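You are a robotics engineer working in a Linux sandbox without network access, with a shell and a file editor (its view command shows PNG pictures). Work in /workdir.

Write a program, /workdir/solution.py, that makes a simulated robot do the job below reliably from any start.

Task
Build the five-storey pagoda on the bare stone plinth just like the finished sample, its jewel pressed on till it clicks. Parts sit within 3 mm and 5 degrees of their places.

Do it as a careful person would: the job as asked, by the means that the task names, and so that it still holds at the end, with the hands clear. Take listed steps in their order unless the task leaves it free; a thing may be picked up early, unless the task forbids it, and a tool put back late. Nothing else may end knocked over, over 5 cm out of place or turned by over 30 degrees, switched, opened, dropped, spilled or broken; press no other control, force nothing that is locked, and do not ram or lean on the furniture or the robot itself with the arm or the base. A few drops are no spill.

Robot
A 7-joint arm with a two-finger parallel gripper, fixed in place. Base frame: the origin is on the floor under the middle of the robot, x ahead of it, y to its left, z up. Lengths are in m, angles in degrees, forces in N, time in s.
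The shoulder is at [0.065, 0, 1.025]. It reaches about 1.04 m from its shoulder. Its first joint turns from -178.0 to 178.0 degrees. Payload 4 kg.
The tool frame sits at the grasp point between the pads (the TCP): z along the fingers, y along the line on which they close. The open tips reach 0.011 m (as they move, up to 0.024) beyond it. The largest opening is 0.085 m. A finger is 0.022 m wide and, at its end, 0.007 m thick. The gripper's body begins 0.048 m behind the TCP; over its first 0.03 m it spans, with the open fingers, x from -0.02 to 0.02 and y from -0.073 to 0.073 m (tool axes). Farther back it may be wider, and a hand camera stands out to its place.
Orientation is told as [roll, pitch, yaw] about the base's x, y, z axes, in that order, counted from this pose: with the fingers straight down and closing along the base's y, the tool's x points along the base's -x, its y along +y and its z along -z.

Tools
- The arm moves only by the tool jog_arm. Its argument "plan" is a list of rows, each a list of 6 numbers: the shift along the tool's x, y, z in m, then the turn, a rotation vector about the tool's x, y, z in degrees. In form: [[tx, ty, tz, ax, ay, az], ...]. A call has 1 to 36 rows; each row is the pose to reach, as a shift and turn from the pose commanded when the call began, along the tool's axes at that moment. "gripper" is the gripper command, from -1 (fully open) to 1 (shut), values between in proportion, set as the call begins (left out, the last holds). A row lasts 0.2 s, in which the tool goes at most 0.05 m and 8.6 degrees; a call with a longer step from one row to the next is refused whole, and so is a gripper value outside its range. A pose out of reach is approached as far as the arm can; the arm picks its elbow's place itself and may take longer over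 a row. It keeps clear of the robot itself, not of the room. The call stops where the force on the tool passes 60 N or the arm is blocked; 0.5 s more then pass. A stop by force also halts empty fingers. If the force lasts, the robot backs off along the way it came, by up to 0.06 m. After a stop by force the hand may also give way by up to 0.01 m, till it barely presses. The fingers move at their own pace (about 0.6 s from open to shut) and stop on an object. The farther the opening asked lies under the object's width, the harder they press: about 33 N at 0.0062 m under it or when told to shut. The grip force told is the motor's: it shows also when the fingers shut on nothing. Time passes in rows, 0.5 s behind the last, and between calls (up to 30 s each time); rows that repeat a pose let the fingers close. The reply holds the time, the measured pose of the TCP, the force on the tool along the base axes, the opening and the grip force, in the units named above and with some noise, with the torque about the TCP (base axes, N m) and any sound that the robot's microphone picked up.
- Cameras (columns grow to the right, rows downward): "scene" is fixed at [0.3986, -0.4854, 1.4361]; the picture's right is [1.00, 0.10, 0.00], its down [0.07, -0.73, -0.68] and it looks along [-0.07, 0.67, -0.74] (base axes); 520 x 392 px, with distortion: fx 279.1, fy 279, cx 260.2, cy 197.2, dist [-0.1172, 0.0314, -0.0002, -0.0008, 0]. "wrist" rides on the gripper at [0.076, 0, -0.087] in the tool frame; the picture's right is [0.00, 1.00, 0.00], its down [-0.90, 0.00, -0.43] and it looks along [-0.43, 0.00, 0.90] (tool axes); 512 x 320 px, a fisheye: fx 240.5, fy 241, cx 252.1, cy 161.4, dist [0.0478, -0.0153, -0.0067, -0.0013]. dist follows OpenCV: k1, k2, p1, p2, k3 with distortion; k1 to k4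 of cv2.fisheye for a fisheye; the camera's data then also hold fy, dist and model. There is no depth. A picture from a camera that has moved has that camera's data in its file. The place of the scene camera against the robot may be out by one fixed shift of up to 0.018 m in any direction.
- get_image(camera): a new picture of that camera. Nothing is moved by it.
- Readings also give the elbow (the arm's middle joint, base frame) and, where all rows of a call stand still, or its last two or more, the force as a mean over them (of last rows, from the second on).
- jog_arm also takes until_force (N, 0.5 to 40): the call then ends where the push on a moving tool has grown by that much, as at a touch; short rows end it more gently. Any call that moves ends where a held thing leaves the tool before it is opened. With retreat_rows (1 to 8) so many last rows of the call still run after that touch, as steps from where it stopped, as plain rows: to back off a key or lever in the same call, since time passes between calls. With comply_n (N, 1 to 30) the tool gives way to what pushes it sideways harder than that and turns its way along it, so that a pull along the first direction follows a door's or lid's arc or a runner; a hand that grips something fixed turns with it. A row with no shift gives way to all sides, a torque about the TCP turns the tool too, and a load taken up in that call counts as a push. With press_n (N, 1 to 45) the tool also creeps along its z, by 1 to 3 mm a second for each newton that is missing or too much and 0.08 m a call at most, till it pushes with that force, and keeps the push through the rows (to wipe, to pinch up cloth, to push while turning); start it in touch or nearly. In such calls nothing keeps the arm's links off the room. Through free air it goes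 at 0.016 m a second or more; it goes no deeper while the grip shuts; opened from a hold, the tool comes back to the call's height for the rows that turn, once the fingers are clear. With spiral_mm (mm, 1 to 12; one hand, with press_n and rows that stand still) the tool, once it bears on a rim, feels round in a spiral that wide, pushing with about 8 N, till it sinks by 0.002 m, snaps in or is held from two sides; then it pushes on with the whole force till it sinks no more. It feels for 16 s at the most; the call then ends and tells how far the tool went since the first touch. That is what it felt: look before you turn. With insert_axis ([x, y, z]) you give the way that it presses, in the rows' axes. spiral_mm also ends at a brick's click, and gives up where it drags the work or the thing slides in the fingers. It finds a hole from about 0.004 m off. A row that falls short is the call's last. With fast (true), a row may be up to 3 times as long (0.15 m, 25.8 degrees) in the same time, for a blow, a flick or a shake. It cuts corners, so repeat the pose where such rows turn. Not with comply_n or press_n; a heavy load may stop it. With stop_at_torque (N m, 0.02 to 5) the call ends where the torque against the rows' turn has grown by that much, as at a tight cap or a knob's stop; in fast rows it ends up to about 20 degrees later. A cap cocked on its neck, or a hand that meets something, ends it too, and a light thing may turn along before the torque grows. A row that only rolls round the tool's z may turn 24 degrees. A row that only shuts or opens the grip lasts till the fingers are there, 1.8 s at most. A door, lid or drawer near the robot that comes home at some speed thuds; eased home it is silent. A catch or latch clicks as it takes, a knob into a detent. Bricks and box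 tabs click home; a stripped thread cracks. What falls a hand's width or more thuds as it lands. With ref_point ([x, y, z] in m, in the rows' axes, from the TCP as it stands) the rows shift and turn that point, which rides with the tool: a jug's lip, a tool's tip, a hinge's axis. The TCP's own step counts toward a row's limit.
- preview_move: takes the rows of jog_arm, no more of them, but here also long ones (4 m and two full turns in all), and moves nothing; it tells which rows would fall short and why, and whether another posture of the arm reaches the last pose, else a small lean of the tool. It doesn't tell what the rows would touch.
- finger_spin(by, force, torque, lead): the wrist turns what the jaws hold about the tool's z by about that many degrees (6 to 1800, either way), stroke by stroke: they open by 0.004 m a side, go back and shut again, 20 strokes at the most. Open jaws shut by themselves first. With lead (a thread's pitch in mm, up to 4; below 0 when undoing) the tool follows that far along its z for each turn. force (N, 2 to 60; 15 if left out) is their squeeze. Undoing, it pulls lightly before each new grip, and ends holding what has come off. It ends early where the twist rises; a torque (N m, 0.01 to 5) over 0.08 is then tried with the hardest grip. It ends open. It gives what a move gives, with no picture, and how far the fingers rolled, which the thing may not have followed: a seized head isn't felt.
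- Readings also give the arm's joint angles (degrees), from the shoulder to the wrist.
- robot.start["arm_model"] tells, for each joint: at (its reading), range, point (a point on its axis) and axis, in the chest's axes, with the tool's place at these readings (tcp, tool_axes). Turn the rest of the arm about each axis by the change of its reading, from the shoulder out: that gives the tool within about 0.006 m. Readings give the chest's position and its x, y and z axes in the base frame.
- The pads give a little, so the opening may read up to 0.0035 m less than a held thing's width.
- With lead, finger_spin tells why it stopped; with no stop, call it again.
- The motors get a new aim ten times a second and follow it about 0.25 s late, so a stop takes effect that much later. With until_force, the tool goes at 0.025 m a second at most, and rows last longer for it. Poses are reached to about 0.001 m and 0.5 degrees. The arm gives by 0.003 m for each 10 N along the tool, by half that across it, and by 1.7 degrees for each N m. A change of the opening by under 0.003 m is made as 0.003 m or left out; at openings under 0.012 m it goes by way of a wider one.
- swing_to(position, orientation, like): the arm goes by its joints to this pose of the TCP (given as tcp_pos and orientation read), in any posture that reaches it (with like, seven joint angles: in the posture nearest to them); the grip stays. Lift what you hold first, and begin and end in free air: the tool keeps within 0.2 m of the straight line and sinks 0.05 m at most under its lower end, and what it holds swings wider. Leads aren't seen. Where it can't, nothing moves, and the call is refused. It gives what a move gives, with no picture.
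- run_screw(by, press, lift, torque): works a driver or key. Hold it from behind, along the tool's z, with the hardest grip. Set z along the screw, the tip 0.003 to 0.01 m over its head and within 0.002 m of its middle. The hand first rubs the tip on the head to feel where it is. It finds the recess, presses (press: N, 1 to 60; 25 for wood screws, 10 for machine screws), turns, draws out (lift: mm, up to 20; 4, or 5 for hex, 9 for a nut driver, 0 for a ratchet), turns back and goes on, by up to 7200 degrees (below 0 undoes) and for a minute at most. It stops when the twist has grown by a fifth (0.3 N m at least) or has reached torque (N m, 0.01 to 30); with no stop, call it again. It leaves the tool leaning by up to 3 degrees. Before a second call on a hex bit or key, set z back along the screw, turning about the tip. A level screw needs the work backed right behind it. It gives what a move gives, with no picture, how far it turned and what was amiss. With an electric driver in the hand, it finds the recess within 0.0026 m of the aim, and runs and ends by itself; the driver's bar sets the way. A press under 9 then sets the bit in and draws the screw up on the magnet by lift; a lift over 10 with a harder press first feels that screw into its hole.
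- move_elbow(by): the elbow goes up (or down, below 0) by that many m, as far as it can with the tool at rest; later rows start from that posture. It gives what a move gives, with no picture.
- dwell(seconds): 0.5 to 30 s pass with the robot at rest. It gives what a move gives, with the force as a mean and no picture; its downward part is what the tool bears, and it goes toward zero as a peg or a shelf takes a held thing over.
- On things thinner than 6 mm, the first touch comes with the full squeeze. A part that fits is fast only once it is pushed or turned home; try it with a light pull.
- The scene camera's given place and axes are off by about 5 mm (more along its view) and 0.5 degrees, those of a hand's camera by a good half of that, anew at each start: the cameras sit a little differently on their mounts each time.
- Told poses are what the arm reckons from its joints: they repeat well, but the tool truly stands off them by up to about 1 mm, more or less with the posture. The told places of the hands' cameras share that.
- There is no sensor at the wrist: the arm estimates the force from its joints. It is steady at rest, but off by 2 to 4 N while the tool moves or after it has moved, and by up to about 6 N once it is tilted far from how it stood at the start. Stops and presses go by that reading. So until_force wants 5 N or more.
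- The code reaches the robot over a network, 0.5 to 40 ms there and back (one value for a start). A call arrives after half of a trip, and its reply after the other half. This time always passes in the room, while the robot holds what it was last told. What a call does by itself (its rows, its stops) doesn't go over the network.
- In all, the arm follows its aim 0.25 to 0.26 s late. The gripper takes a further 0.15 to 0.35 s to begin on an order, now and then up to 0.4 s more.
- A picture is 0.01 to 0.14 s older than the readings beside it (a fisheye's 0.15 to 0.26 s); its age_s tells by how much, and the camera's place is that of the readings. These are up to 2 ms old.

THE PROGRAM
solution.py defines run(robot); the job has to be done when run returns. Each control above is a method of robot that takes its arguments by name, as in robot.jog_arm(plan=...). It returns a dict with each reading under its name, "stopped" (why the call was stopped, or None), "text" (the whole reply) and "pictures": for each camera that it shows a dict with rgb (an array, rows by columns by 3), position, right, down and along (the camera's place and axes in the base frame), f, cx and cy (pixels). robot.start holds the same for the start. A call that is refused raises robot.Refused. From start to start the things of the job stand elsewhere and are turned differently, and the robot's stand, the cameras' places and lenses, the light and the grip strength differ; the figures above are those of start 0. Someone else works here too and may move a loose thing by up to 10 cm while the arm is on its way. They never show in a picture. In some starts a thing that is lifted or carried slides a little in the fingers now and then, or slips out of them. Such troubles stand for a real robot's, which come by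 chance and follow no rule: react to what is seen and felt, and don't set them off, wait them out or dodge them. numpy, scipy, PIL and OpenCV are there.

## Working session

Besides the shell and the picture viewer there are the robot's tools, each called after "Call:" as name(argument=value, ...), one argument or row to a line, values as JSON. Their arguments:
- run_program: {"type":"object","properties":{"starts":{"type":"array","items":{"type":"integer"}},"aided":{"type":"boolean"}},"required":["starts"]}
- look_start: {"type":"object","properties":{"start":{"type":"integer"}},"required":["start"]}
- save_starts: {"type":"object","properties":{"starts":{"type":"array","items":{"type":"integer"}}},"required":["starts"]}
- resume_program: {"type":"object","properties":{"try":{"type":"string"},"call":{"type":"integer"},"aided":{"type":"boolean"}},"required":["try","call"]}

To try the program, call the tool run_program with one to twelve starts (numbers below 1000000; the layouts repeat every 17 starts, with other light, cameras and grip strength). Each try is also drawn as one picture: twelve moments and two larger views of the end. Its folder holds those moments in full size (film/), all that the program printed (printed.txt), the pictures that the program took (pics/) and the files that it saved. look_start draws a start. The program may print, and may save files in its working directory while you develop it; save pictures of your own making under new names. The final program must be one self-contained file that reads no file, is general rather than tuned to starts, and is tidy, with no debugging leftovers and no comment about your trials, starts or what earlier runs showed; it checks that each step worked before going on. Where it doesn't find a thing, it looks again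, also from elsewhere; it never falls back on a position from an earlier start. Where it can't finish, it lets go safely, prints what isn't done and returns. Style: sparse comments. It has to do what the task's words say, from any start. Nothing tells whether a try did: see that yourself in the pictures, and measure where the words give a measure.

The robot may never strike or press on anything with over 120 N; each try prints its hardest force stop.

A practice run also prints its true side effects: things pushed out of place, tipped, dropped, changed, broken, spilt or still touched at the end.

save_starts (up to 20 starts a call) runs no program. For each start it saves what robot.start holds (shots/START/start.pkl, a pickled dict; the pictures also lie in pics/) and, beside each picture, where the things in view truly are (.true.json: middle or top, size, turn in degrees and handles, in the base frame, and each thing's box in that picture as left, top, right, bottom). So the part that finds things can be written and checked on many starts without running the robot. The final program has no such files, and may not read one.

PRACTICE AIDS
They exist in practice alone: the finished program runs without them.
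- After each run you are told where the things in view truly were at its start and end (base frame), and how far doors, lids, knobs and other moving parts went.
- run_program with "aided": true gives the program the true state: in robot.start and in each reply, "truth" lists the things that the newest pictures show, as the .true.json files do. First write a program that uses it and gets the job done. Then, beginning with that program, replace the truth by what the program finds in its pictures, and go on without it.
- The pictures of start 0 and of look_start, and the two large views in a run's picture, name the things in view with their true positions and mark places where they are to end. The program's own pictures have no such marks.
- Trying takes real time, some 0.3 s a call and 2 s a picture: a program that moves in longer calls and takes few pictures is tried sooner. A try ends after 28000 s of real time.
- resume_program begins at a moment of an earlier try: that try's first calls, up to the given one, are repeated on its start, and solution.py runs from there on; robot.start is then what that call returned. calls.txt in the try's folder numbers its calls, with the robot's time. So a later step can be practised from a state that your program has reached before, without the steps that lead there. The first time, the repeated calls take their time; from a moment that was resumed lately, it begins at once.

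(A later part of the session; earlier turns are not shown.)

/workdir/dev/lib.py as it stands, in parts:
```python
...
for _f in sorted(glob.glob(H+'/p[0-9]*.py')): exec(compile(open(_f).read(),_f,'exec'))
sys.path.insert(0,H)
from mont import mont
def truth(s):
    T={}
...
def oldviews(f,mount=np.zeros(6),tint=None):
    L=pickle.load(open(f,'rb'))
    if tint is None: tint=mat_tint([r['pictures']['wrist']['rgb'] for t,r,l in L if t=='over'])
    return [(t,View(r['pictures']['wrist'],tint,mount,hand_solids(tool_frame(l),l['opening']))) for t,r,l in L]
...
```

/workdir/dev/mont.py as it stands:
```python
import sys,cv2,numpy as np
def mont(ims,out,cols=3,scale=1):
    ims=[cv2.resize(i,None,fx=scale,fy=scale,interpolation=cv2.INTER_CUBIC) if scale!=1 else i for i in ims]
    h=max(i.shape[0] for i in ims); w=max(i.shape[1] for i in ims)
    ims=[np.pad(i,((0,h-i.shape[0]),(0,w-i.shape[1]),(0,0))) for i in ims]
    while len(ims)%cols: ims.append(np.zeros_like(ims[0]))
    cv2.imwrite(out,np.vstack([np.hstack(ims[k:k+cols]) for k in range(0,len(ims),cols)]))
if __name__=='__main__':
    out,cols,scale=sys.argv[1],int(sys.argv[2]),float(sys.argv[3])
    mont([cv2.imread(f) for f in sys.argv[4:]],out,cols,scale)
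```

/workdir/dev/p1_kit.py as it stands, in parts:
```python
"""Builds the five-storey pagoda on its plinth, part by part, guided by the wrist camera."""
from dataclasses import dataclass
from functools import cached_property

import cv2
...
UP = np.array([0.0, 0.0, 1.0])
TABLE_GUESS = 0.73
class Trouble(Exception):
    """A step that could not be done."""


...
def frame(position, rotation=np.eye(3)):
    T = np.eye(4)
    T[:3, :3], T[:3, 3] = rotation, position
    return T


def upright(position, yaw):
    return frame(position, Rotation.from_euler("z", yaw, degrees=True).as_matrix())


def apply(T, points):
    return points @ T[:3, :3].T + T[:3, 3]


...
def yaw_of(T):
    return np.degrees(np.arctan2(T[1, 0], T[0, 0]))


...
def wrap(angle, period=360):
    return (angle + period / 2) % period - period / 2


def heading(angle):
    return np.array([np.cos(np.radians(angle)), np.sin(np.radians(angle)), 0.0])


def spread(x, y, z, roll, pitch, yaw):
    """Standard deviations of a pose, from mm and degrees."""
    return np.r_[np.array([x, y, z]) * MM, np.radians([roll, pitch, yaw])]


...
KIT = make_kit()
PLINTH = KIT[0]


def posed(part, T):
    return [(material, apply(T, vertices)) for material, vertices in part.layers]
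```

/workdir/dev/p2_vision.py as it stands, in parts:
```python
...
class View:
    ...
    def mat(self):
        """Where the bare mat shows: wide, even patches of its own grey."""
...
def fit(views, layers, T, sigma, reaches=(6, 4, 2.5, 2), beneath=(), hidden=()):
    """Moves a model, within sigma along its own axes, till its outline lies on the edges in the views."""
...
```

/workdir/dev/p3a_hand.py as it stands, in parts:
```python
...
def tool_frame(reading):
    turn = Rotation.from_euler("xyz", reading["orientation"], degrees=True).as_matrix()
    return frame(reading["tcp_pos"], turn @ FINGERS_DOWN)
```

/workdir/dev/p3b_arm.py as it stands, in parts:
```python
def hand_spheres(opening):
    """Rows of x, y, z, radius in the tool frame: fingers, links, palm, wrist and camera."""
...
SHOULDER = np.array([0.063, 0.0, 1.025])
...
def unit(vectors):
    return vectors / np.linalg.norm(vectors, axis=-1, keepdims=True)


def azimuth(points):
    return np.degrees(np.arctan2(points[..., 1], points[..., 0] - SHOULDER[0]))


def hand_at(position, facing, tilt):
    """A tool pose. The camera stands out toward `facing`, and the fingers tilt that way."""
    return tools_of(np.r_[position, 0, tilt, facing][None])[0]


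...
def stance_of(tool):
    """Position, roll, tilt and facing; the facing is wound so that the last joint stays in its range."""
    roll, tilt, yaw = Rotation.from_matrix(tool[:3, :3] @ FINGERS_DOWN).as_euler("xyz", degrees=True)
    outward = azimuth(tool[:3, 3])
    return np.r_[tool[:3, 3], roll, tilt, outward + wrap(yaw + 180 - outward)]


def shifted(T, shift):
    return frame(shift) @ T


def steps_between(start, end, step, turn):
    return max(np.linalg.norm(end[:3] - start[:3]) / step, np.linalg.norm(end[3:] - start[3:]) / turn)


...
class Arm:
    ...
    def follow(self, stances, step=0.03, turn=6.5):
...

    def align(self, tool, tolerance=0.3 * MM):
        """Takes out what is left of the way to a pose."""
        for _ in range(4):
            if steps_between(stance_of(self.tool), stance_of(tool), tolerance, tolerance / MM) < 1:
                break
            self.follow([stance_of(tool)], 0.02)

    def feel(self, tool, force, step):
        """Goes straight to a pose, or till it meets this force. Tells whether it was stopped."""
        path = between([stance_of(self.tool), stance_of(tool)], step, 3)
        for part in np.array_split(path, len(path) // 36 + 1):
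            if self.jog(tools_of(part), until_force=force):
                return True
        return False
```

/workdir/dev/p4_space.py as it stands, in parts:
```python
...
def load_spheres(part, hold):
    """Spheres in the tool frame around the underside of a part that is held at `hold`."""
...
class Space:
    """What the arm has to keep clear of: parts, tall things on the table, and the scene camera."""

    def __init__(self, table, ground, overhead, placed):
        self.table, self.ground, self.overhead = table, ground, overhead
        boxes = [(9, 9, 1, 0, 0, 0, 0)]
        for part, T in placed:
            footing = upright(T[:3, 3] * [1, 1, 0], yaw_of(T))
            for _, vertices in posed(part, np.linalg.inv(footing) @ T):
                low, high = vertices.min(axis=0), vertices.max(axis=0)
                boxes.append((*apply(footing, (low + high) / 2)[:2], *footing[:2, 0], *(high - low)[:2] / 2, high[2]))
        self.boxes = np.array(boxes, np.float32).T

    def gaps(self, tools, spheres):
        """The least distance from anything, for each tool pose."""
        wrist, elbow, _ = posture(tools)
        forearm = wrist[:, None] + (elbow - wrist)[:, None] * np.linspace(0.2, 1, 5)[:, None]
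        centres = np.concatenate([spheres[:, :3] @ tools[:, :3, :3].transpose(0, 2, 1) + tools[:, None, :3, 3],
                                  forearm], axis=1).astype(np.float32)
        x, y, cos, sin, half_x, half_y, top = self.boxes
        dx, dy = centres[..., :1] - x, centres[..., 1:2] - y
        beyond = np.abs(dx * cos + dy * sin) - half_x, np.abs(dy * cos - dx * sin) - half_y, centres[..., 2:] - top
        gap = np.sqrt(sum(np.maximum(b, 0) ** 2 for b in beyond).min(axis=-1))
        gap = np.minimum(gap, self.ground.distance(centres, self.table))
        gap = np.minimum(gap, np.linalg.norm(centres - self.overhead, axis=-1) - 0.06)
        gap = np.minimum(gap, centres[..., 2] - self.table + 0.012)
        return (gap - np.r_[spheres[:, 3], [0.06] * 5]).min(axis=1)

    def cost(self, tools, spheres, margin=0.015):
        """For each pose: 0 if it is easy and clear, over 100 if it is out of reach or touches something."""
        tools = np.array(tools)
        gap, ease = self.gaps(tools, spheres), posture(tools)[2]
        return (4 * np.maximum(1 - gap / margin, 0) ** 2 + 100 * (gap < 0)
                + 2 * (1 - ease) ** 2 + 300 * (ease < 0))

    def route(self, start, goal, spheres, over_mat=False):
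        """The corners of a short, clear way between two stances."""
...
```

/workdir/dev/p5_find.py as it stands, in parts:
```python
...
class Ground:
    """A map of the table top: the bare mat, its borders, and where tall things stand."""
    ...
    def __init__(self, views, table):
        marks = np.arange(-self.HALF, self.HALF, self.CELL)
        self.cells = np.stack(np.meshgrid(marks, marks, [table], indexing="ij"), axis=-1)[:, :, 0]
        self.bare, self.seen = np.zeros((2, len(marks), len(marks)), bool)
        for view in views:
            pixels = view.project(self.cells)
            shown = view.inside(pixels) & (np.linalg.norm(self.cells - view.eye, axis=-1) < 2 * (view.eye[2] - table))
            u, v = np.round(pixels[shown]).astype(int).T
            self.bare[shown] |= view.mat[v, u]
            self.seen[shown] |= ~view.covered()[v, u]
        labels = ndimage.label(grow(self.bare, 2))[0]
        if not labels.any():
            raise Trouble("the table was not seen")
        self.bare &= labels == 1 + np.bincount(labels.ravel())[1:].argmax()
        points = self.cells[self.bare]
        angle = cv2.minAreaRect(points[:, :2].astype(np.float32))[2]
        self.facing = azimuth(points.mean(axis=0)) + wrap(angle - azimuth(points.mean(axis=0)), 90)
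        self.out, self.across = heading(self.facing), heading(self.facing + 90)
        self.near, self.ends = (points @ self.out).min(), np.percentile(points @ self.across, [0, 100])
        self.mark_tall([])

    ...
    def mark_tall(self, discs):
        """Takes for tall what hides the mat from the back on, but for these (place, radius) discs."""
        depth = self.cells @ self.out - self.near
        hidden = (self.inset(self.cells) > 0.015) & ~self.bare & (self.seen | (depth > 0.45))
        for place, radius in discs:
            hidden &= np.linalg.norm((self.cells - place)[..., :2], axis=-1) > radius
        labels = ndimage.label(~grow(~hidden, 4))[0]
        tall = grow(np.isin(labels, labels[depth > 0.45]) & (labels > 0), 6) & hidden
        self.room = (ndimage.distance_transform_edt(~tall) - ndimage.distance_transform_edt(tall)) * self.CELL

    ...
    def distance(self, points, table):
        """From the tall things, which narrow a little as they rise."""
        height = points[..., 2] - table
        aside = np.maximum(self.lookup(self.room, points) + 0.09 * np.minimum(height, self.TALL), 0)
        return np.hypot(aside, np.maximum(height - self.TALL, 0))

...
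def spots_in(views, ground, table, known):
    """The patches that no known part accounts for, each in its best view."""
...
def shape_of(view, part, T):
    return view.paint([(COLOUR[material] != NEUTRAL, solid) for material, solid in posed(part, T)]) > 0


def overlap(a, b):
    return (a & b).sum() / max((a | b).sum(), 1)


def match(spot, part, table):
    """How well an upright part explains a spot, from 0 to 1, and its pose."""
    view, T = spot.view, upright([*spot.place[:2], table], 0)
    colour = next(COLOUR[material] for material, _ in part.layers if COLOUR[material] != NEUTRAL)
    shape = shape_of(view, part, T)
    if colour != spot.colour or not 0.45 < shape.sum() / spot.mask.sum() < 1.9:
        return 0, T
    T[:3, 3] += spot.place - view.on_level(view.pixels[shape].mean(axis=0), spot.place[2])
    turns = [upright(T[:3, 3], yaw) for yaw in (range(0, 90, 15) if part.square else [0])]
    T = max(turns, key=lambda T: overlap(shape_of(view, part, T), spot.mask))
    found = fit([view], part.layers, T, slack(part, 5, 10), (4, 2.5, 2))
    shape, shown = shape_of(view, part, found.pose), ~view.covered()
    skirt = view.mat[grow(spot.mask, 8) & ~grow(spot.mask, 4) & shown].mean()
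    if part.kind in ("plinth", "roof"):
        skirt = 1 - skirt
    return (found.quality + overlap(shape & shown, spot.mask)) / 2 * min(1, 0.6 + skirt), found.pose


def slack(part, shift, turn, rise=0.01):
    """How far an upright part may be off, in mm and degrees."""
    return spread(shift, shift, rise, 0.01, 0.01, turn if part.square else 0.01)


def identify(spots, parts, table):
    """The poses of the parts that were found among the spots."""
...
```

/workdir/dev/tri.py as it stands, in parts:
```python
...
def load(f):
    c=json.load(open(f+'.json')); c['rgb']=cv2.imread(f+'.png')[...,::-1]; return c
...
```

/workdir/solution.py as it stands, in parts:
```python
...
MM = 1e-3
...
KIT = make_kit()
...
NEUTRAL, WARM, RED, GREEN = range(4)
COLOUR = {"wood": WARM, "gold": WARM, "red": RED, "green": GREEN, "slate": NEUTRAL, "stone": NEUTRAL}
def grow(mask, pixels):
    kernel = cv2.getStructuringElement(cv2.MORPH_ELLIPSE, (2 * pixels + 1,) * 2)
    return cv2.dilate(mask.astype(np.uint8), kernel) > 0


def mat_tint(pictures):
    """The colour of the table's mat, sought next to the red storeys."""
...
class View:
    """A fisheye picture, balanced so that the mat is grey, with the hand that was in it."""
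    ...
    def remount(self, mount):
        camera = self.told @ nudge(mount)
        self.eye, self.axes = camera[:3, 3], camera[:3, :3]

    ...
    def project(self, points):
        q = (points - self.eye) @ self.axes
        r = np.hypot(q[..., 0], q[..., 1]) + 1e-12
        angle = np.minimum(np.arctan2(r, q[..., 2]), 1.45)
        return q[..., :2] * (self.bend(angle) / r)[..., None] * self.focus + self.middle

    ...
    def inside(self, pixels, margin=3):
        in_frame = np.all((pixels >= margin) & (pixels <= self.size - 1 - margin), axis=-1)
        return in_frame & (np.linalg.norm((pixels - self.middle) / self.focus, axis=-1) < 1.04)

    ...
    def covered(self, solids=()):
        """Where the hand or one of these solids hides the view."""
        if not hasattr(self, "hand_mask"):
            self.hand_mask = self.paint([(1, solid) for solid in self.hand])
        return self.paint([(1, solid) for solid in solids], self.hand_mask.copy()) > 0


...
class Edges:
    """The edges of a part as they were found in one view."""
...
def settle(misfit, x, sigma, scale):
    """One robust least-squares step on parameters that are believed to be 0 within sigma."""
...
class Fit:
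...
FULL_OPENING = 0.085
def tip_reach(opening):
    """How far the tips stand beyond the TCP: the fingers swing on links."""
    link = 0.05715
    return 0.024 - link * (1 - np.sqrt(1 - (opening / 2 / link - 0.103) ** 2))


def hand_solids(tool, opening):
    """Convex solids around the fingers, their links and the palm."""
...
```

View /tmp/m.png

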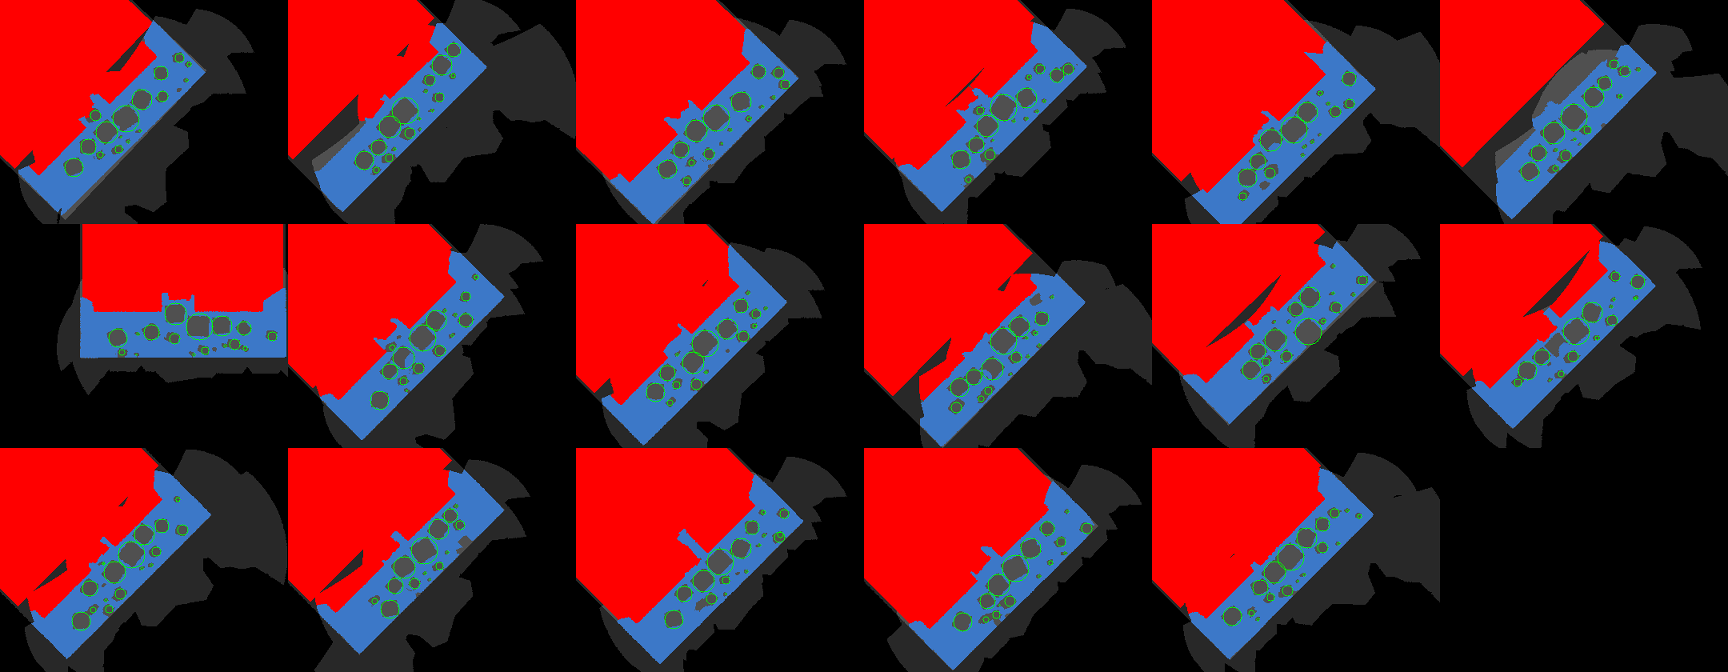

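```bash
cd /workdir && cat > /tmp/a.py <<'E'
import sys,re; sys.path.insert(0,'dev')
from lib import *
mount=np.array([-1.32,0.50,-0.36,-0.29,-1.75,-1.57])*1e-3
L=pickle.load(open('runs/009_start0/log.pkl','rb'))
V=oldviews('runs/009_start0/log.pkl',mount)
txt=open('runs/009_start0/printed.txt').read()
holds=[np.array(re.findall(r'-?\d+\.\d*',l),float) for l in txt.split('\n') if l.startswith('  hold')]
ims=[]
for part,h in zip(KIT[1:15],holds):
    Hd=frame(h[:3]*MM,Rotation.from_euler('xyz',h[3:],degrees=True).as_matrix())
    print(part.name)
    for (t,v),(_,_,l) in zip(V,L):
        if t.split(':')[0]==part.name and t.split(':')[1] in('shut','lifted','top','entry','in') and l['opening']>0.003:
            tool=tool_frame(l); T=tool@Hd
            T=upright(T[:3,3],np.degrees(np.arctan2(tool[1,0],tool[0,0])))
            F=fit([v],part.layers,T,spread(1,.5,5,.01,3,.01),(6,4,2.5,2))
            D=np.linalg.inv(T)@F.pose
            print('   ',t.split(':')[1],D[:3,3]*1000,Rotation.from_matrix(D[:3,:3]).as_rotvec(degrees=True),'%.2f'%F.quality,F.sought)
E
python /tmp/a.py
```

```text
largest storey
    shut [ 0.29 -0.04 -0.44] [ 0.   -3.28  0.  ] 0.76 396
    lifted [-0.21 -0.49 -0.29] [ 0.   -3.06  0.  ] 0.80 396
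    top [-0.15 -0.02 -0.45] [ 0.   -2.55  0.  ] 0.77 395
    top [-0.1  -0.32 -0.14] [ 0.   -3.11  0.  ] 0.80 393
    entry [ 0.36 -0.16 -0.17] [ 0.   -2.78  0.  ] 0.77 396
    in [-0.25 -0.29 -0.45] [ 0.  -1.1  0. ] 0.76 398
largest roof
    shut [-0.09 -0.03  0.41] [-0.    0.94 -0.  ] 0.92 95
    lifted [-0.02 -0.14  0.64] [ 0.   1.1 -0. ] 0.91 92
    top [0.15 0.07 0.82] [-0.    1.56 -0.  ] 0.89 94
    top [ 0.06 -0.07  0.5 ] [-0.    1.21 -0.  ] 0.93 93
    entry [-0.17  0.1   0.91] [-0.    1.04 -0.  ] 0.91 94
    in [ 0.04 -0.45  0.84] [ 0.    0.74 -0.  ] 0.90 92
large storey
    shut [-0.26  0.03 -0.57] [ 0.   -0.33  0.  ] 0.84 335
    lifted [-0.37 -0.1  -0.61] [ 0.   -0.39  0.  ] 0.84 334
    top [-0.4   0.05 -0.39] [-0.   -0.29  0.  ] 0.88 338
    top [-0.49  0.02 -0.46] [-0.   -0.16 -0.  ] 0.90 336
    entry [-0.18 -0.   -0.41] [ 0.   -0.65 -0.  ] 0.86 335
    in [-0.47  0.05 -0.35] [ 0.   -0.43  0.  ] 0.87 337
large roof
    shut [0.24 0.07 1.2 ] [0.   1.12 0.  ] 0.92 75
    lifted [ 0.17 -0.01  0.61] [0.   0.49 0.  ] 0.95 77
medium storey
    shut [ 0.37 -0.02 -0.38] [ 0.   -2.73  0.  ] 0.84 285
    lifted [ 0.36 -0.27 -0.52] [ 0.   -2.03  0.  ] 0.79 284
    top [ 0.95 -0.17 -0.5 ] [ 0.   -3.97  0.  ] 0.68 284
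    top [ 0.89 -0.1  -0.31] [ 0.   -3.66  0.  ] 0.71 284
    entry [ 0.3  -0.3  -0.73] [ 0.   -2.15  0.  ] 0.56 279
    in [ 0.67 -0.37 -0.58] [ 0.   -3.12  0.  ] 0.60 284
medium roof
    shut [0.4  0.04 2.28] [0.   1.18 0.  ] 0.95 59
    lifted [0.5  0.   2.61] [0.  1.4 0. ] 0.96 60
    top [0.13 0.   2.96] [0.   0.34 0.  ] 0.87 59
    top [ 0.26  0.   -0.33] [0.   0.77 0.  ] 0.94 58
    entry [ 0.26  0.   -0.22] [0.  0.8 0. ] 0.87 59
    in [0.22 0.03 0.04] [0.   0.66 0.  ] 0.93 59
small storey
    shut [-0.26  0.03 -0.49] [ 0.   -0.25  0.  ] 0.72 239
    lifted [-0.76  0.23 -0.57] [-0.   -0.12 -0.  ] 0.69 239
    top [-0.76  0.43 -0.5 ] [-0.  -0.3  0. ] 0.82 240
    top [-0.9   0.44 -0.14] [-0.  -0.1 -0. ] 0.84 240
    entry [-0.28  0.23 -0.14] [-0.  -0.4 -0. ] 0.82 242
    in [-0.75  0.19 -0.06] [-0.   -0.37 -0.  ] 0.82 241
small roof
    shut [0.21 0.11 1.03] [-0.    1.21  0.  ] 0.92 51
    lifted [0.13 0.   0.69] [-0.    0.77 -0.  ] 0.92 50
    top [-0.04 -0.   -0.36] [-0.   -0.25 -0.  ] 0.94 48
    top [ 0.05  0.   -0.18] [-0.    0.27 -0.  ] 0.93 50
    entry [ 0.    0.   -0.09] [0.   0.01 0.  ] 0.89 48
    in [0.01 0.   0.1 ] [0.   0.06 0.  ] 0.90 50
smallest storey
    shut [-0.55 -0.1  -1.04] [ 0.  -0.5  0. ] 0.77 196
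    lifted [-0.45 -0.16 -1.13] [ 0.  -0.4  0. ] 0.84 196
    top [ 0.05  0.24 -0.81] [-0.   -0.45  0.  ] 0.80 201
    top [ 0.15 -0.09 -0.36] [ 0.   -0.67 -0.  ] 0.80 200
    entry [ 0.11  0.15 -0.33] [-0.   -0.85  0.  ] 0.81 201
    in [ 0.36  0.   -0.19] [-0.   -0.88 -0.  ] 0.79 202
smallest roof
    shut [0.4  0.   1.85] [0.   1.08 0.  ] 0.89 38
    lifted [0.29 0.   0.93] [0.   0.82 0.  ] 0.82 39
spire foot
    shut [-0.46 -0.   -1.16] [-0.    0.45 -0.  ] 0.98 59
    lifted [-0.7  -0.02 -1.49] [0.   0.68 0.  ] 0.99 59
    top [-0.27  0.1  -2.37] [0.   0.53 0.  ] 0.96 60
    top [-0.32  0.08 -2.06] [0.   0.51 0.  ] 0.78 59
    entry [-0.35  0.02 -1.74] [-0.    0.57 -0.  ] 0.79 60
    in [-0.4   0.02 -1.59] [-0.   0.5 -0. ] 0.86 59
mast
    shut [-0.2  -0.03 -0.38] [-0.    0.27  0.  ] 0.94 37
    lifted [ 0.36  0.04 -4.95] [-0.   0.3 -0. ] 0.27 43
    top [ 0.22 -0.14 -3.55] [ 0.    0.31 -0.  ] 0.21 40
    top [ 0.37 -0.05 -5.19] [0.   0.35 0.  ] 0.19 42
    entry [-0.95  0.02 13.32] [-0.   -1.03  0.  ] 0.67 12
    in [0. 0. 0.] [0. 0. 0.] 0.00 37
lotus collar
    shut [0.25 0.02 0.65] [ 0.    0.87 -0.  ] 0.89 54
    lifted [ 0.33 -0.09  1.05] [ 0.    1.02 -0.  ] 0.96 54
    top [0.45 0.71 0.71] [-0.    1.41  0.  ] 0.81 60
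    top [0.28 0.2  0.1 ] [-0.    0.82 -0.  ] 0.78 54
    entry [ 0.24  0.37 -0.87] [-0.    0.43  0.  ] 0.85 54
    in [0.63 0.08 0.04] [-0.    1.18  0.  ] 0.67 57
nine-ring sleeve
    shut [-0.25  0.06 -0.37] [-0.    0.49 -0.  ] 0.88 50
    lifted [-0.11  0.18 -0.67] [-0.    0.15  0.  ] 0.81 50
    top [-0.12  0.2  -2.03] [ 0.    0.61 -0.  ] 0.90 50
    top [-0.09  0.29 -1.57] [-0.    0.49  0.  ] 0.96 48
    entry [-0.    0.13 -1.6 ] [-0.    0.35  0.  ] 0.90 51
    in [ 0.21  0.16 -2.1 ] [-0.   -0.15  0.  ] 0.22 50
```

```bash
cd /workdir && python - <<'E'
s=open('dev/p5_find.py').read()
s=s.replace("""        angle = cv2.minAreaRect(points[:, :2].astype(np.float32))[2]
        self.facing = azimuth(points.mean(axis=0)) + wrap(angle - azimuth(points.mean(axis=0)), 90)
        self.out, self.across = heading(self.facing), heading(self.facing + 90)
        self.near, self.ends = (points @ self.out).min(), np.percentile(points @ self.across, [0, 100])
""","""        angles = azimuth(points.mean(axis=0)) + np.arange(-45, 45, 0.25)
        depths = np.array([heading(angle) for angle in angles]) @ points.T
        self.facing = angles[np.argmin(depths.mean(axis=1) - np.percentile(depths, 2, axis=1))]
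        self.out, self.across = heading(self.facing), heading(self.facing + 90)
        self.near = np.percentile(points @ self.out, 2) - 0.005
        self.ends = np.percentile(points @ self.across, [0.3, 99.7]) + [-0.003, 0.003]
""")
s=s.replace("(self.seen | (depth > 0.45))","(self.seen | (depth > 0.2))")
s=s.replace("""    skirt = view.mat[grow(spot.mask, 8) & ~grow(spot.mask, 4) & shown].mean()
    if part.kind in ("plinth", "roof"):
        skirt = 1 - skirt
    return (found.quality + overlap(shape & shown, spot.mask)) / 2 * min(1, 0.6 + skirt), found.pose
""","""    score = (found.quality + overlap(shape & shown, spot.mask)) / 2
    if colour == WARM and (np.percentile(view.yellow[spot.mask], 70) > 0.62) != (part.layers[-1][0] == "gold"):
        score *= 0.7
    return score, found.pose
""")
s+='''def calibrate(views, poses, table):
    """Finds how the camera sits on the hand, and the table's height, from many sights of the square parts."""
    parts = [part for part in poses if part.kind in ("plinth", "roof", "storey")]
    sights = [(i, k) for i, view in enumerate(views) for k, part in enumerate(parts)
              if np.linalg.norm(poses[part][:3, 3] - view.eye) < 0.3]
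    sigma = np.r_[spread(3, 3, 3, 0.4, 0.4, 0.4), 0.01, [0.01, 0.01, 0.1] * len(parts), [0.3 * MM] * 3 * len(views)]

    def pose(x, i, k):
        dx, dy, turn = x[7 + 3 * k:10 + 3 * k]
        sway = x[7 + 3 * len(parts):].reshape(-1, 3)[i]
        T = poses[parts[k]]
        return upright(np.r_[T[:2, 3] + [dx, dy], table + x[6]] + sway, yaw_of(T) + np.degrees(turn))

    def misfit(x):
        for view in views:
            view.remount(x[:6])
        return np.concatenate([e.misfit(pose(x, i, k)) for e, (i, k) in zip(edges, sights)]) * 0.4

    x = np.zeros(len(sigma))
    for reach in (9, 6, 4, 2.5, 2):
        for view in views:
            view.remount(x[:6])
        edges = [Edges(views[i], parts[k].layers, pose(x, i, k), reach, (), views[i].covered()) for i, k in sights]
        x = settle(misfit, x, sigma, reach / 10)
    print("calib", x[:7] * 1000, "rms", np.median(np.abs(misfit(x))) / 0.4, len(sights), "sway", x[7 + 3 * len(parts):].std() * 1000)  # DBG
    return x[:6], table + x[6]


'''
open('dev/p5_find.py','w').write(s)

s=open('dev/p1_kit.py').read()
s=s.replace('''def upright(position, yaw):
    return frame(position, Rotation.from_euler("z", yaw, degrees=True).as_matrix())
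''','''def upright(position, yaw):
    cos, sin, _ = heading(yaw)
    return frame(position, [[cos, -sin, 0], [sin, cos, 0], [0, 0, 1]])
''')
s=s.replace('''    """A step that could not be done."""
''','''    """The job cannot go on."""


class Setback(Exception):
    """A step went wrong and can be tried again."""
''')
open('dev/p1_kit.py','w').write(s)

s=open('dev/p4_space.py').read()
s=s.replace('''    def __init__(self, table, ground, overhead, placed):
        self.table, self.ground, self.overhead = table, ground, overhead
''','''    def __init__(self, table, floor, ground, overhead, placed):
        self.table, self.floor, self.ground, self.overhead = table, floor, ground, overhead
''').replace("centres[..., 2] - self.table + 0.012)","centres[..., 2] - self.floor)")
s=s.replace('''        gap = np.minimum(gap, centres[..., 2] - self.floor)
        return (gap - np.r_[spheres[:, 3], [0.06] * 5]).min(axis=1)
''','''        gap = np.minimum(gap, centres[..., 2] - self.floor)
        return (gap - np.r_[spheres[:, 3], [0.06] * 5]).min(axis=1)
''')
open('dev/p4_space.py','w').write(s)

s=open('dev/p3b_arm.py').read()
a=s.index("    def align(self"); b=s.index("    def feel(self")
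s=s[:a]+s[b:]
open('dev/p3b_arm.py','w').write(s)
E
cat > dev/p6_bench.py <<'E'
# ---------------------------------------------------------------- the workbench

class Bench:
    """Knows where everything is, keeps that up to date, and moves the arm clear of it."""

    def __init__(self, robot):
        self.robot, self.arm = robot, Arm(robot)
        self.scene = robot.start["pictures"]["scene"]
        self.table, self.mount = TABLE_GUESS, np.zeros(6)
        self.tint = self.ground = None
        self.poses = {}         # of the parts that stand on the table or on the tower
        self.built = []
        self.held = self.hold = None
        self.strays = []        # places of patches that are no part

    def space(self, without=()):
        all_known = len(self.poses) + (self.held is not None) == len(KIT)
        floor = self.table + (-0.012 if all_known else 0.07)
        placed = [(part, T) for part, T in self.poses.items() if part not in without]
        return Space(self.table, floor, self.ground, np.array(self.scene["position"]), placed)

    def spheres(self):
        hand = hand_spheres(self.arm.opening)
        return hand if self.held is None else np.r_[hand, load_spheres(self.held, self.hold)]

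    def solids(self, parts):
        return [solid for part in parts if part in self.poses for _, solid in posed(part, self.poses[part])]

    def go(self, tool):
        way = self.space().route(stance_of(self.arm.tool), stance_of(tool), self.spheres(), self.held is not None)
        stopped = self.arm.follow(way)
        print("   go", np.array(stance_of(tool)), len(way), self.arm.reading["joint angles"], stopped or "")  # DBG
        if stopped or steps_between(stance_of(self.arm.tool), stance_of(tool), 0.006, 3) > 1:
            raise Setback("the arm did not arrive")

    def picture(self):
        return self.robot.get_image(camera="wrist")["pictures"]["wrist"], hand_solids(self.arm.tool, self.arm.opening)

    def look(self):
        picture, hand = self.picture()
        return View(picture, self.tint, self.mount, hand)

    def look_at(self, place, standoff=0.1, turn=0, tilt=5):
        """Takes a picture of a place from an easy, clear pose near the one asked for."""
        tools, wishes = [], []
        for swing, slope, extra in product(range(-120, 121, 20), range(0, 51, 10), (0, 0.03, 0.07, 0.13, 0.2)):
            tool = hand_at(place, azimuth(place) + swing, slope)
            tools.append(tool @ frame([-0.015, 0, -standoff - extra]))
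            wishes.append(abs(swing - turn) / 80 + abs(slope - tilt) / 40 + extra / 0.04)
        costs = self.space().cost(tools, self.spheres(), 0.03) + wishes
        if costs.min() > 100:
            raise Setback("no clear viewpoint")
        self.go(tools[costs.argmin()])
        return self.look()

    def find_table(self):
        """Turns to the table and gives the first views of it."""
        def overview(facing):
            return hand_at(SHOULDER + heading(facing) * 0.45 + UP * 0.03, facing, 25)

        arm, along = self.arm, np.array(self.scene["along"])
        facing = azimuth(arm.tool[:3, 3])
        arm.follow([stance_of(shifted(arm.tool, UP * max(0, 1.06 - arm.tool[2, 3])))])
        arm.grip(FULL_OPENING)
        arm.unwind(overview(facing))
        aim = azimuth(self.scene["position"] + along * (self.table - self.scene["position"][2]) / along[2])
        for turn in (0, 40, -40, 80, -80):
            arm.sweep(overview(aim + turn))
            picture, hand = self.picture()
            self.tint = mat_tint([picture["rgb"]])
            if self.tint is not None:
                views = [View(picture, self.tint, self.mount, hand)]
                facing = Ground(views, self.table).facing
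                for side in (0, -25, 25):
                    arm.sweep(overview(facing + side))
                    views.append(self.look())
                return views
        raise Trouble("the table was not found")

    def survey(self):
        wide = self.find_table()
        self.ground = Ground(wide, self.table)
        self.ground.mark_tall([(spot.place, 0.05) for spot in spots_in(wide, self.ground, self.table, [])])
        views = list(wide)
        self.sort_out(views)
        self.search(PLINTH)
        plinth = self.poses[PLINTH][:3, 3] + UP * 0.02
        for turn, tilt in ((90, 0), (40, 30), (-40, 30), (-90, 0)):
            views.append(self.look_at(plinth, 0.09, turn, tilt))
        self.mount, self.table = calibrate(views[len(wide):], self.poses, self.table)
        for view in views:
            view.remount(self.mount)
        self.ground, self.poses = Ground(views, self.table), {}
        self.sort_out(views)
        self.ground.mark_tall([(T[:3, 3], part.radius) for part, T in self.poses.items()])
        for part in KIT:
            self.search(part)
        self.ground.mark_tall([(T[:3, 3], part.radius) for part, T in self.poses.items()])
        self.built = [PLINTH]

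    def sort_out(self, views):
        """Looks closely at each patch that no known part accounts for, and notes which part it is."""
        visited = list(self.strays)
        while True:
            spots = spots_in(views, self.ground, self.table, self.solids(KIT))
            unclear = [spot.place for spot in spots if spot.doubt > 1
                       and all(np.linalg.norm(spot.place - place) > 0.03 for place in visited)]
            if not unclear:
                break
            visited.append(min(unclear, key=lambda place: np.linalg.norm(place - self.arm.tool[:3, 3])))
            with suppress(Setback):
                views.append(self.look_at(visited[-1]))
        clear = [spot for spot in spots if spot.doubt < 1.4]
        found = identify(clear, [part for part in KIT if part not in self.poses], self.table)
        self.poses.update(found)
        print("  sorted", len(views), len(spots), len(clear), [p.name for p in found])  # DBG

    def search(self, part, near=None):
        """Looks for a part near a place, then all over the table from changing viewpoints."""
        ground = self.ground
        stations = [ground.out * (ground.near + 0.13) + ground.across * side + UP * self.table
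                    for side in np.linspace(ground.ends[0] + 0.2, ground.ends[1] - 0.2, 4)]
        rounds = [([near], 0.17, 0)] if near is not None else []
        for places, standoff, turn in rounds + [(stations, 0.2, 0), (stations[::-1], 0.16, 50), (stations, 0.16, -50)]:
            if part in self.poses:
                return
            views = []
            for place in places:
                with suppress(Setback):
                    views.append(self.look_at(place, standoff, turn, 15))
                    self.forget_moved(views[-1])
            self.sort_out(views)
        if part not in self.poses:
            raise Trouble(f"the {part.name} was not found standing on the table")

    def forget_moved(self, view):
        """Strikes off the loose parts whose places are in plain view and empty."""
        for part in [part for part in self.poses if part not in self.built]:
            T = self.poses[part]
            if np.linalg.norm(T[:3, 3] - view.eye) > 0.4 or not view.inside(view.project(T[:3, 3]), 25):
                continue
            shape = shape_of(view, part, T)
            hidden = view.covered(self.solids(other for other in KIT if other is not part))
            if (shape & hidden).sum() < 0.3 * shape.sum() and (view.colour[shape & ~hidden] != NEUTRAL).mean() < 0.45:
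                print("  moved", part.name)  # DBG
                del self.poses[part]


E
cat > dev/p7_job.py <<'E'
# ---------------------------------------------------------------- building

def grip_at(part, T, facing, tilt):
    """The tool pose that holds a part with the lowest corner of the pads at its floor."""
    tool = hand_at([0, 0, 0], facing, tilt)
    behind = max(4, 11 - 12 * np.sin(np.radians(tilt))) * MM
    corner = T[:3, 3] + UP * part.floor - heading(facing) * behind
    return shifted(tool, corner + tool[:3, 0] * 11 * MM - tool[:3, 2] * tip_reach(part.grip))


def grip_facings(part, T):
    return yaw_of(T) + part.grip_turn + np.arange(0, 360, 90 if part.square else 15)


class Builder(Bench):
    HOVER = 0.07

    def seat(self):
        """Where the next part belongs, and how far it has to be lowered over the top of the tower."""
        below = self.built[-1]
        position = apply(self.poses[below], UP * below.rise)
        top = max(solid[:, 2].max() for solid in self.solids(self.built))
        return upright(position, yaw_of(self.poses[PLINTH])), top - position[2]

    def plan_grip(self, part):
        """The tilt, the facings on the table and on the tower, and the opening that suit both ends best."""
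        seat, depth = self.seat()
        ends = (self.poses[part], self.space([part]), self.HOVER), (seat, self.space([part, *self.built]), depth + 0.02)
        plans = []
        for tilt, spare in product(range(0, 57, 7), (0.02, 0.01)):
            spheres, total, facings = hand_spheres(part.grip + spare), tilt / 20 + 0.01 / spare, []
            for T, space, rise in ends:
                options = grip_facings(part, T)
                tools = [grip_at(part, T, facing, tilt) for facing in options]
                costs = sum(space.cost([shifted(tool, UP * rise * share) for tool in tools], spheres) for share in (0, 1))
                costs += np.abs(wrap(options - azimuth(T[:3, 3]))) / 150
                total += costs.min()
                facings.append(options[costs.argmin()])
            plans.append((total, tilt, *facings, part.grip + spare))
        print("  plan", np.array(min(plans)))  # DBG
        if min(plans)[0] > 250:
            raise Trouble(f"the hand cannot get at the {part.name}")
        return min(plans)[1:]

    def recheck(self, part, view, shift):
        """Refines a loose part's pose, or strikes it off if it is no longer there."""
        found = fit([view], part.layers, self.poses[part], slack(part, shift, shift), (2 + shift, 3, 2))
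        print("  fit", show(found.pose), "%.2f" % found.quality, found.sought)  # DBG
        if found.quality < 0.45:
            raise Setback(f"the {part.name} is not where it was", self.poses.pop(part)[:3, 3])
        self.poses[part] = found.pose

    def pick(self, part):
        """Takes a part off the table and gives the facing that it is to be placed with."""
        arm = self.arm
        tilt, facing, place_facing, opening = self.plan_grip(part)
        turn = facing - yaw_of(self.poses[part])

        def grip():
            return grip_at(part, self.poses[part], yaw_of(self.poses[part]) + turn, tilt)

        self.go(shifted(grip(), UP * self.HOVER))
        view = self.look()
        self.recheck(part, view, 4)
        arm.grip(opening)
        arm.follow([stance_of(shifted(grip(), UP * (self.HOVER - 0.012)))])
        if arm.feel(shifted(grip(), UP * 0.008), 8, 0.005) or arm.feel(grip(), 8, 0.003):
            raise Setback(f"the fingers met something beside the {part.name}", self.poses.pop(part)[:3, 3])
        report(arm, "down", grip())  # DBG
        self.recheck(part, self.look(), 2)
        arm.grip(0)
        report(arm, "shut")  # DBG
        if abs(arm.opening - part.grip) > 0.003:
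            raise Setback(f"the fingers did not close on the {part.name}", self.poses.pop(part)[:3, 3])
        tool, T = arm.tool, self.poses.pop(part)
        centred = T[:3, 3] - tool[:3, 1] * ((T[:3, 3] - tool[:3, 3]) @ tool[:3, 1])
        self.held, self.hold = part, np.linalg.inv(tool) @ upright(centred, stance_of(tool)[5] - turn)
        self.held_look = self.sight_in_hand(self.look())
        self.origin = T
        arm.follow([stance_of(shifted(tool, UP * 0.035))], 0.012)
        self.check_hold()
        return place_facing - turn

    def sight_in_hand(self, view):
        """The held part's pose in the hand, as this view shows it."""
        tool = self.arm.tool
        T = tool @ self.hold
        turn = upright([0, 0, 0], 0 if self.held.square else yaw_of(tool) - yaw_of(T))
        found = fit([view], self.held.layers, T @ turn, spread(1.5, 1.5, 4, 2, 2, 0.5), (6, 4, 2.5, 2))
        return Fit(np.linalg.inv(tool) @ found.pose @ np.linalg.inv(turn), found.quality, found.sought)

    def check_hold(self):
        """Looks that the part is still in the fingers as it was taken, and gives the view."""
        part = self.held
        if self.arm.opening < part.grip - 0.004:
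            raise Setback(f"the {part.name} slipped out")
        view = self.look()
        now, before = self.sight_in_hand(view), self.held_look
        points = np.concatenate([vertices for material, vertices in part.layers if COLOUR[material] != NEUTRAL])
        moved = np.diff([view.project(apply(self.arm.tool @ sight.pose, points)) for sight in (before, now)], axis=0)
        print("  hold", "%.1f px" % np.abs(moved).max(), "%.2f/%.2f" % (now.quality, before.quality), show(np.linalg.inv(before.pose) @ now.pose), self.arm.opening)  # DBG
        if np.abs(moved).max() > 3.5 or now.quality < 0.5 * before.quality:
            raise Setback(f"the {part.name} slid in the fingers")
        return view

    def measure_top(self, views, hidden):
        """Refines the pose of the tower's top: one part, or the mast with what is on it."""
        start = min(len(self.built) - 1, KIT.index(MAST))
        top = self.built[start:]
        base = self.poses[top[0]]
        layers = [layer for part in top for layer in posed(part, np.linalg.inv(base) @ self.poses[part])]
        beneath = [layer for part in self.built[max(0, start - 4):start] for layer in posed(part, self.poses[part])]
        sigma = spread(3, 3, 1, 1, 1, 0.01) if top[0] is MAST else slack(top[0], 3, 3, 1)
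        found = fit(views, layers, base, sigma, beneath=beneath, hidden=hidden)
        print("  top", show(found.pose), "%.2f" % found.quality, found.sought, "was", show(base))  # DBG
        if found.quality < 0.4:
            raise Setback("the top of the tower was not seen in its place")
        for part in top:
            self.poses[part] = found.pose @ np.linalg.inv(base) @ self.poses[part]

    def place(self, part, yaw):
        arm = self.arm
        seat, depth = self.seat()
        quarter = yaw - yaw_of(seat)

        def tool_for(T):
            return upright(T[:3, 3], yaw_of(T) + quarter) @ np.linalg.inv(self.hold)

        facing = stance_of(tool_for(seat))[5]
        back = np.abs(part.layers[0][1][:, :2]).max() + (0.012 if part.kind in ("storey", "roof", "foot") else 0)
        views, hidden = [], []
        for side in (1, -1):
            offsets = [UP * (depth + rise) - heading(facing) * back * share + heading(facing + 90) * side * aside
                       for rise in (0.025, 0.05) for share in (1, 0.6) for aside in (0.04, 0.02, 0)]
            tools = [shifted(tool_for(seat), offset) for offset in offsets]
            self.go(tools[np.argmin(self.space().cost(tools, self.spheres()) + 0.2 * np.arange(len(tools)))])
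            views.append(self.check_hold())
            hidden.append([solid for _, solid in posed(part, arm.tool @ self.hold)])
        self.measure_top(views, hidden)
        seat, depth = self.seat()
        off_axis = (self.poses[PLINTH] - seat)[:3, 3] * [1, 1, 0]
        pull = off_axis * min(1, 0.5 * MM / (np.linalg.norm(off_axis) + 1e-9))
        aim = seat[:3, 3] + pull
        if part.kind in ("bead", "jewel"):
            aim[:2] = apply(self.poses[MAST], UP * MAST.height)[:2]
        target = tool_for(upright(aim, yaw_of(seat)))
        self.go(shifted(target, UP * (depth + 0.018)))
        self.check_hold()
        arm.follow([stance_of(shifted(target, UP * (depth + 0.005)))], 0.005)
        report(arm, "entry", shifted(target, UP * (depth + 0.005)))  # DBG
        for _ in range(2):
            arm.feel(shifted(target, -UP * 0.004), 6, 0.002)
            report(arm, "in", target)  # DBG
            short = arm.tool[2, 3] - target[2, 3]
            if short < 0.002:
                break
        if part.kind == "jewel":
            for force in (10, 15, 20, 25, 30, 35, 40):  # DBG
                arm.feel(shifted(arm.tool, -UP * 0.02), force, 0.001)  # DBG
                report(arm, "press %d" % force, target)  # DBG
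                if "click" in arm.reading["text"]:  # DBG
                    print(arm.reading)  # DBG
                    break  # DBG
        elif short > 0.002:
            arm.follow([stance_of(shifted(target, UP * (depth + 0.02)))], 0.01)
            raise Setback(f"the {part.name} did not go on")
        T = arm.tool @ self.hold
        self.poses[part], self.held = upright([*T[:2, 3], seat[2, 3]], yaw_of(T)), None
        self.built.append(part)
        arm.grip(part.grip + 0.016)
        arm.follow([stance_of(shifted(arm.tool, UP * (max(depth, part.height) + 0.025)))], 0.012)
        arm.grip(FULL_OPENING)
        self.measure_top([self.look()], ())

    def put_back(self):
        """Sets the held part down where it was taken."""
        arm, part = self.arm, self.held
        target = self.origin @ np.linalg.inv(self.hold)
        self.go(shifted(target, UP * 0.06))
        arm.feel(shifted(target, -UP * 0.004), 6, 0.003)
        report(arm, "put back", target)  # DBG
        arm.grip(part.grip + 0.02)

    def recover(self, part, setback):
        """Frees the hand, lifts it clear and gives the place where the part is likely to be."""
        arm = self.arm
        if self.held is not None and arm.opening > part.grip - 0.004:
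            with suppress(Setback):
                self.put_back()
        near = setback.args[1] if len(setback.args) > 1 else np.r_[arm.tool[:2, 3], self.table]
        self.held = None
        if arm.reading["gripper_force"] > 5:
            arm.grip(arm.opening + 0.016)
        arm.follow([stance_of(shifted(arm.tool, UP * max(0.02, self.table + 0.125 - arm.tool[2, 3])))], 0.015)
        arm.grip(FULL_OPENING)
        return near

    def add(self, part):
        near = None
        for _ in range(8):
            try:
                if part in self.built:
                    return
                for missing in KIT[len(self.built):]:
                    self.search(missing, near)
                self.place(part, self.pick(part))
                return
            except Setback as setback:
                print(f"{setback.args[0]}; trying again")
                near = self.recover(part, setback)
        raise Trouble(f"the {part.name} could not be placed")

    def build(self):
        self.survey()
        for part, T in self.poses.items():  # DBG
            print("   ", part.name, show(T))  # DBG
        for part in KIT[1:]:
            print("==", part.name, self.arm.reading["t"])  # DBG
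            self.add(part)


def run(robot):
    robot = Recorder(robot)  # DBG
    builder = Builder(robot)
    try:
        builder.build()
    except (Trouble, Setback, robot.Refused) as trouble:
        print(f"Stopped: {trouble.args[0]}.")
    finally:  # DBG
        robot.save(builder)  # DBG
E
cat > dev/dbg.py <<'E'
import pickle, sys, io, builtins
np.set_printoptions(precision=2, suppress=True, linewidth=200)
_TXT = []
def print(*a):
    s = ' '.join(str(x) for x in a); _TXT.append(s)
    if not s.startswith((' ', '==', '{')): builtins.print(s)
def show(T): return '%s %s' % (np.round(T[:3, 3] * 1000, 1), np.round(Rotation.from_matrix(T[:3, :3]).as_euler('xyz', degrees=True), 1))
def report(arm, tag, want=None):
    r = arm.reading
    err = '' if want is None else (np.array(r['tcp_pos']) - want[:3, 3]) * 1000
    extra = {k: v for k, v in r.items() if k not in ('tcp_pos','orientation','contact_force','mean force','opening','gripper_force','stopped','text','t','pictures','truth','wrist_torque','joint angles','elbow','chest position','chest axes') and not k.startswith('joints allow')}
    print('  ', tag, err, 'F', r['contact_force'], 'open', r['opening'], r['gripper_force'], (r['stopped'] or '')[:70], extra or '')
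class Recorder:
    def __init__(s, robot): s.r = robot; s.start = robot.start; s.Refused = robot.Refused; s.last = robot.start; s.log = []; s.n = 0
    def __getattr__(s, name):
        f = getattr(s.r, name)
        def call(**kw):
            r = f(**kw); s.n += 1
            if name == 'get_image':
                fr = sys._getframe(1); names = []
                while fr is not None and len(names) < 6: names.append(fr.f_code.co_name); fr = fr.f_back
                print('   pic', len(s.log), 'call', s.n)
                s.log.append(('/'.join(names[1:]), {'pictures': {'wrist': r['pictures']['wrist']}, 'truth': r.get('truth')}, {k: v for k, v in s.last.items() if k not in ('pictures', 'truth')}))
            elif 'tcp_pos' in r:
                s.last = r
                for l in r['text'].split('\n'):
                    if 'sound' in l or 'heard' in l: print('   SOUND', l)
            return r
        return call
    def save(s, b):
        pickle.dump(s.log, open('log.pkl', 'wb')); open('trace.txt', 'w').write('\n'.join(_TXT) + '\n')
        pickle.dump(dict(tint=b.tint, mount=b.mount, table=b.table, poses={p.name: T for p, T in b.poses.items()}), open('state.pkl', 'wb'))
E
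cat > dev/build.py <<'E'
import glob,sys,os
H=os.path.dirname(os.path.abspath(__file__))
src=''.join(open(f).read() for f in sorted(glob.glob(H+'/p[0-9]*.py')))
if 'final' in sys.argv: src=''.join(l for l in src.splitlines(True) if '# DBG' not in l)
else: src+='\n\n'+open(H+'/dbg.py').read()
for a in sys.argv[1:]:
    if a.endswith('.py'): src+='\n\n'+open(a).read()
compile(src,'solution','exec'); open(H+'/../solution.py','w').write(src); print(len(src.splitlines()),'lines')
E
python - <<'E'
s=open('dev/p1_kit.py').read()
s=s.replace("from dataclasses import dataclass\nfrom functools import cached_property\n","from contextlib import suppress\nfrom dataclasses import dataclass\nfrom functools import cached_property\nfrom itertools import product\n")
s=s.replace("PLINTH = KIT[0]\n","PLINTH, MAST, JEWEL = KIT[0], KIT[12], KIT[-1]\n")
open('dev/p1_kit.py','w').write(s)
s=open('dev/p3b_arm.py').read()
s=s.replace('''    def feel(self''','''    def sweep(self, tool):
        """Goes round the shoulder to a pose at the same height and distance."""
        here, there = stance_of(self.tool), stance_of(tool)
        arc = np.linspace(here, there, 8)[1:]
        radius = np.linalg.norm((there[:3] - SHOULDER)[:2])
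        arc[:, :2] = SHOULDER[:2] + unit(arc[:, :2] - SHOULDER[:2]) * radius
        self.follow(arc)

    def unwind(self, tool):
        """Goes to a pose in free air and takes the posture with the elbow up."""
        *position, roll, tilt, facing = stance_of(tool).tolist()
        try:
            self.reading = self.robot.swing_to(position=position, orientation=[roll, tilt, wrap(facing - 180)],
                                               like=[facing, 10, 0, 100, 0, 55, 0])
        except self.robot.Refused:
            self.follow([stance_of(tool)])

    def feel(self''')
open('dev/p3b_arm.py','w').write(s)
s=open('dev/lib.py').read()
s=s.replace("sys.path.insert(0,H)\n","sys.path.insert(0,H)\ndef show(T): return '%s %s' % (np.round(T[:3, 3] * 1000, 1), np.round(Rotation.from_matrix(T[:3, :3]).as_euler('xyz', degrees=True), 1))\n")
s+='''def runviews(d):
    S=pickle.load(open(d+'/state.pkl','rb')); return S,oldviews(d+'/log.pkl',S['mount'],S['tint'])
def bgr(v): return np.clip(v.image[...,::-1],0,255).astype(np.uint8)
'''
open('dev/lib.py','w').write(s)
E
python dev/build.py
```

```text
1217 lines
```

Call:
run_program(
  starts=[0],
)

```text
start 0: the program ran to its end; ended at 363 s after 223 calls; force stops 0; side effects: none; picture: runs/010_start0/film.png
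truly, at the start (base frame, m): pagoda plinth middle [0.459, 0.412, 0.746], turned -58.0 degrees; largest storey middle [0.474, 0.602, 0.749], turned -63.0 degrees; largest roof middle [0.371, 0.534, 0.744], turned -44.0 degrees; large storey middle [0.594, 0.181, 0.745], turned 46.0 degrees; large roof middle [0.573, 0.311, 0.744], turned -30.0 degrees; medium storey middle [0.834, 0.079, 0.745], turned 104.0 degrees; medium roof middle [0.153, 0.74, 0.744], turned -70.0 degrees; small storey middle [0.264, 0.457, 0.745], turned 116.0 degrees; small roof middle [0.281, 0.649, 0.744], turned -176.0 degrees; smallest storey middle [0.229, 0.57, 0.745], turned -155.0 degrees; smallest roof middle [0.739, 0.192, 0.744], turned -87.0 degrees; square spire foot middle [0.795, 0.017, 0.741], turned 135.0 degrees; spire mast middle [0.696, 0.033, 0.766], turned 162.0 degrees; lotus collar middle [0.635, 0.077, 0.735], turned 115.0 degrees; nine-ring sleeve middle [0.379, 0.325, 0.742], turned -24.0 degrees; flame ornament middle [0.314, 0.398, 0.738], turned 43.0 degrees
truly, at the end (base frame, m): pagoda plinth middle [0.459, 0.412, 0.746], turned -58.0 degrees; largest storey middle [0.476, 0.606, 0.749], turned -62.0 degrees; largest roof middle [0.371, 0.534, 0.744], turned -44.0 degrees; large storey middle [0.594, 0.181, 0.745], turned 46.0 degrees; large roof middle [0.573, 0.311, 0.744], turned -30.0 degrees; medium storey middle [0.834, 0.079, 0.745], turned 104.0 degrees; medium roof middle [0.153, 0.74, 0.744], turned -70.0 degrees; small storey middle [0.264, 0.457, 0.745], turned 116.0 degrees; small roof middle [0.281, 0.649, 0.744], turned -176.0 degrees; smallest storey middle [0.229, 0.57, 0.745], turned -155.0 degrees; smallest roof middle [0.739,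 0.192, 0.744], turned -87.0 degrees; square spire foot middle [0.795, 0.017, 0.741], turned 135.0 degrees; spire mast middle [0.696, 0.033, 0.766], turned 162.0 degrees; lotus collar middle [0.635, 0.077, 0.735], turned 115.0 degrees; nine-ring sleeve middle [0.379, 0.325, 0.742], turned -24.0 degrees; sample pagoda middle [0.554, 0.701, 0.897], turned -46.0 degrees
calib [-0.89 -0.16  0.54 -3.13 -3.45 -1.98 -1.57] rms 0.23422073383991618 70 sway 0.06137903894269738
the largest storey slid in the fingers; trying again
the largest storey slid in the fingers; trying again
the largest storey slid in the fingers; trying again
the largest storey did not go on; trying again
the largest storey slid in the fingers; trying again
the largest storey did not go on; trying again
the largest storey slid in the fingers; trying again
the largest storey slid in the fingers; trying again
Stopped: the largest storey could not be placed.
```

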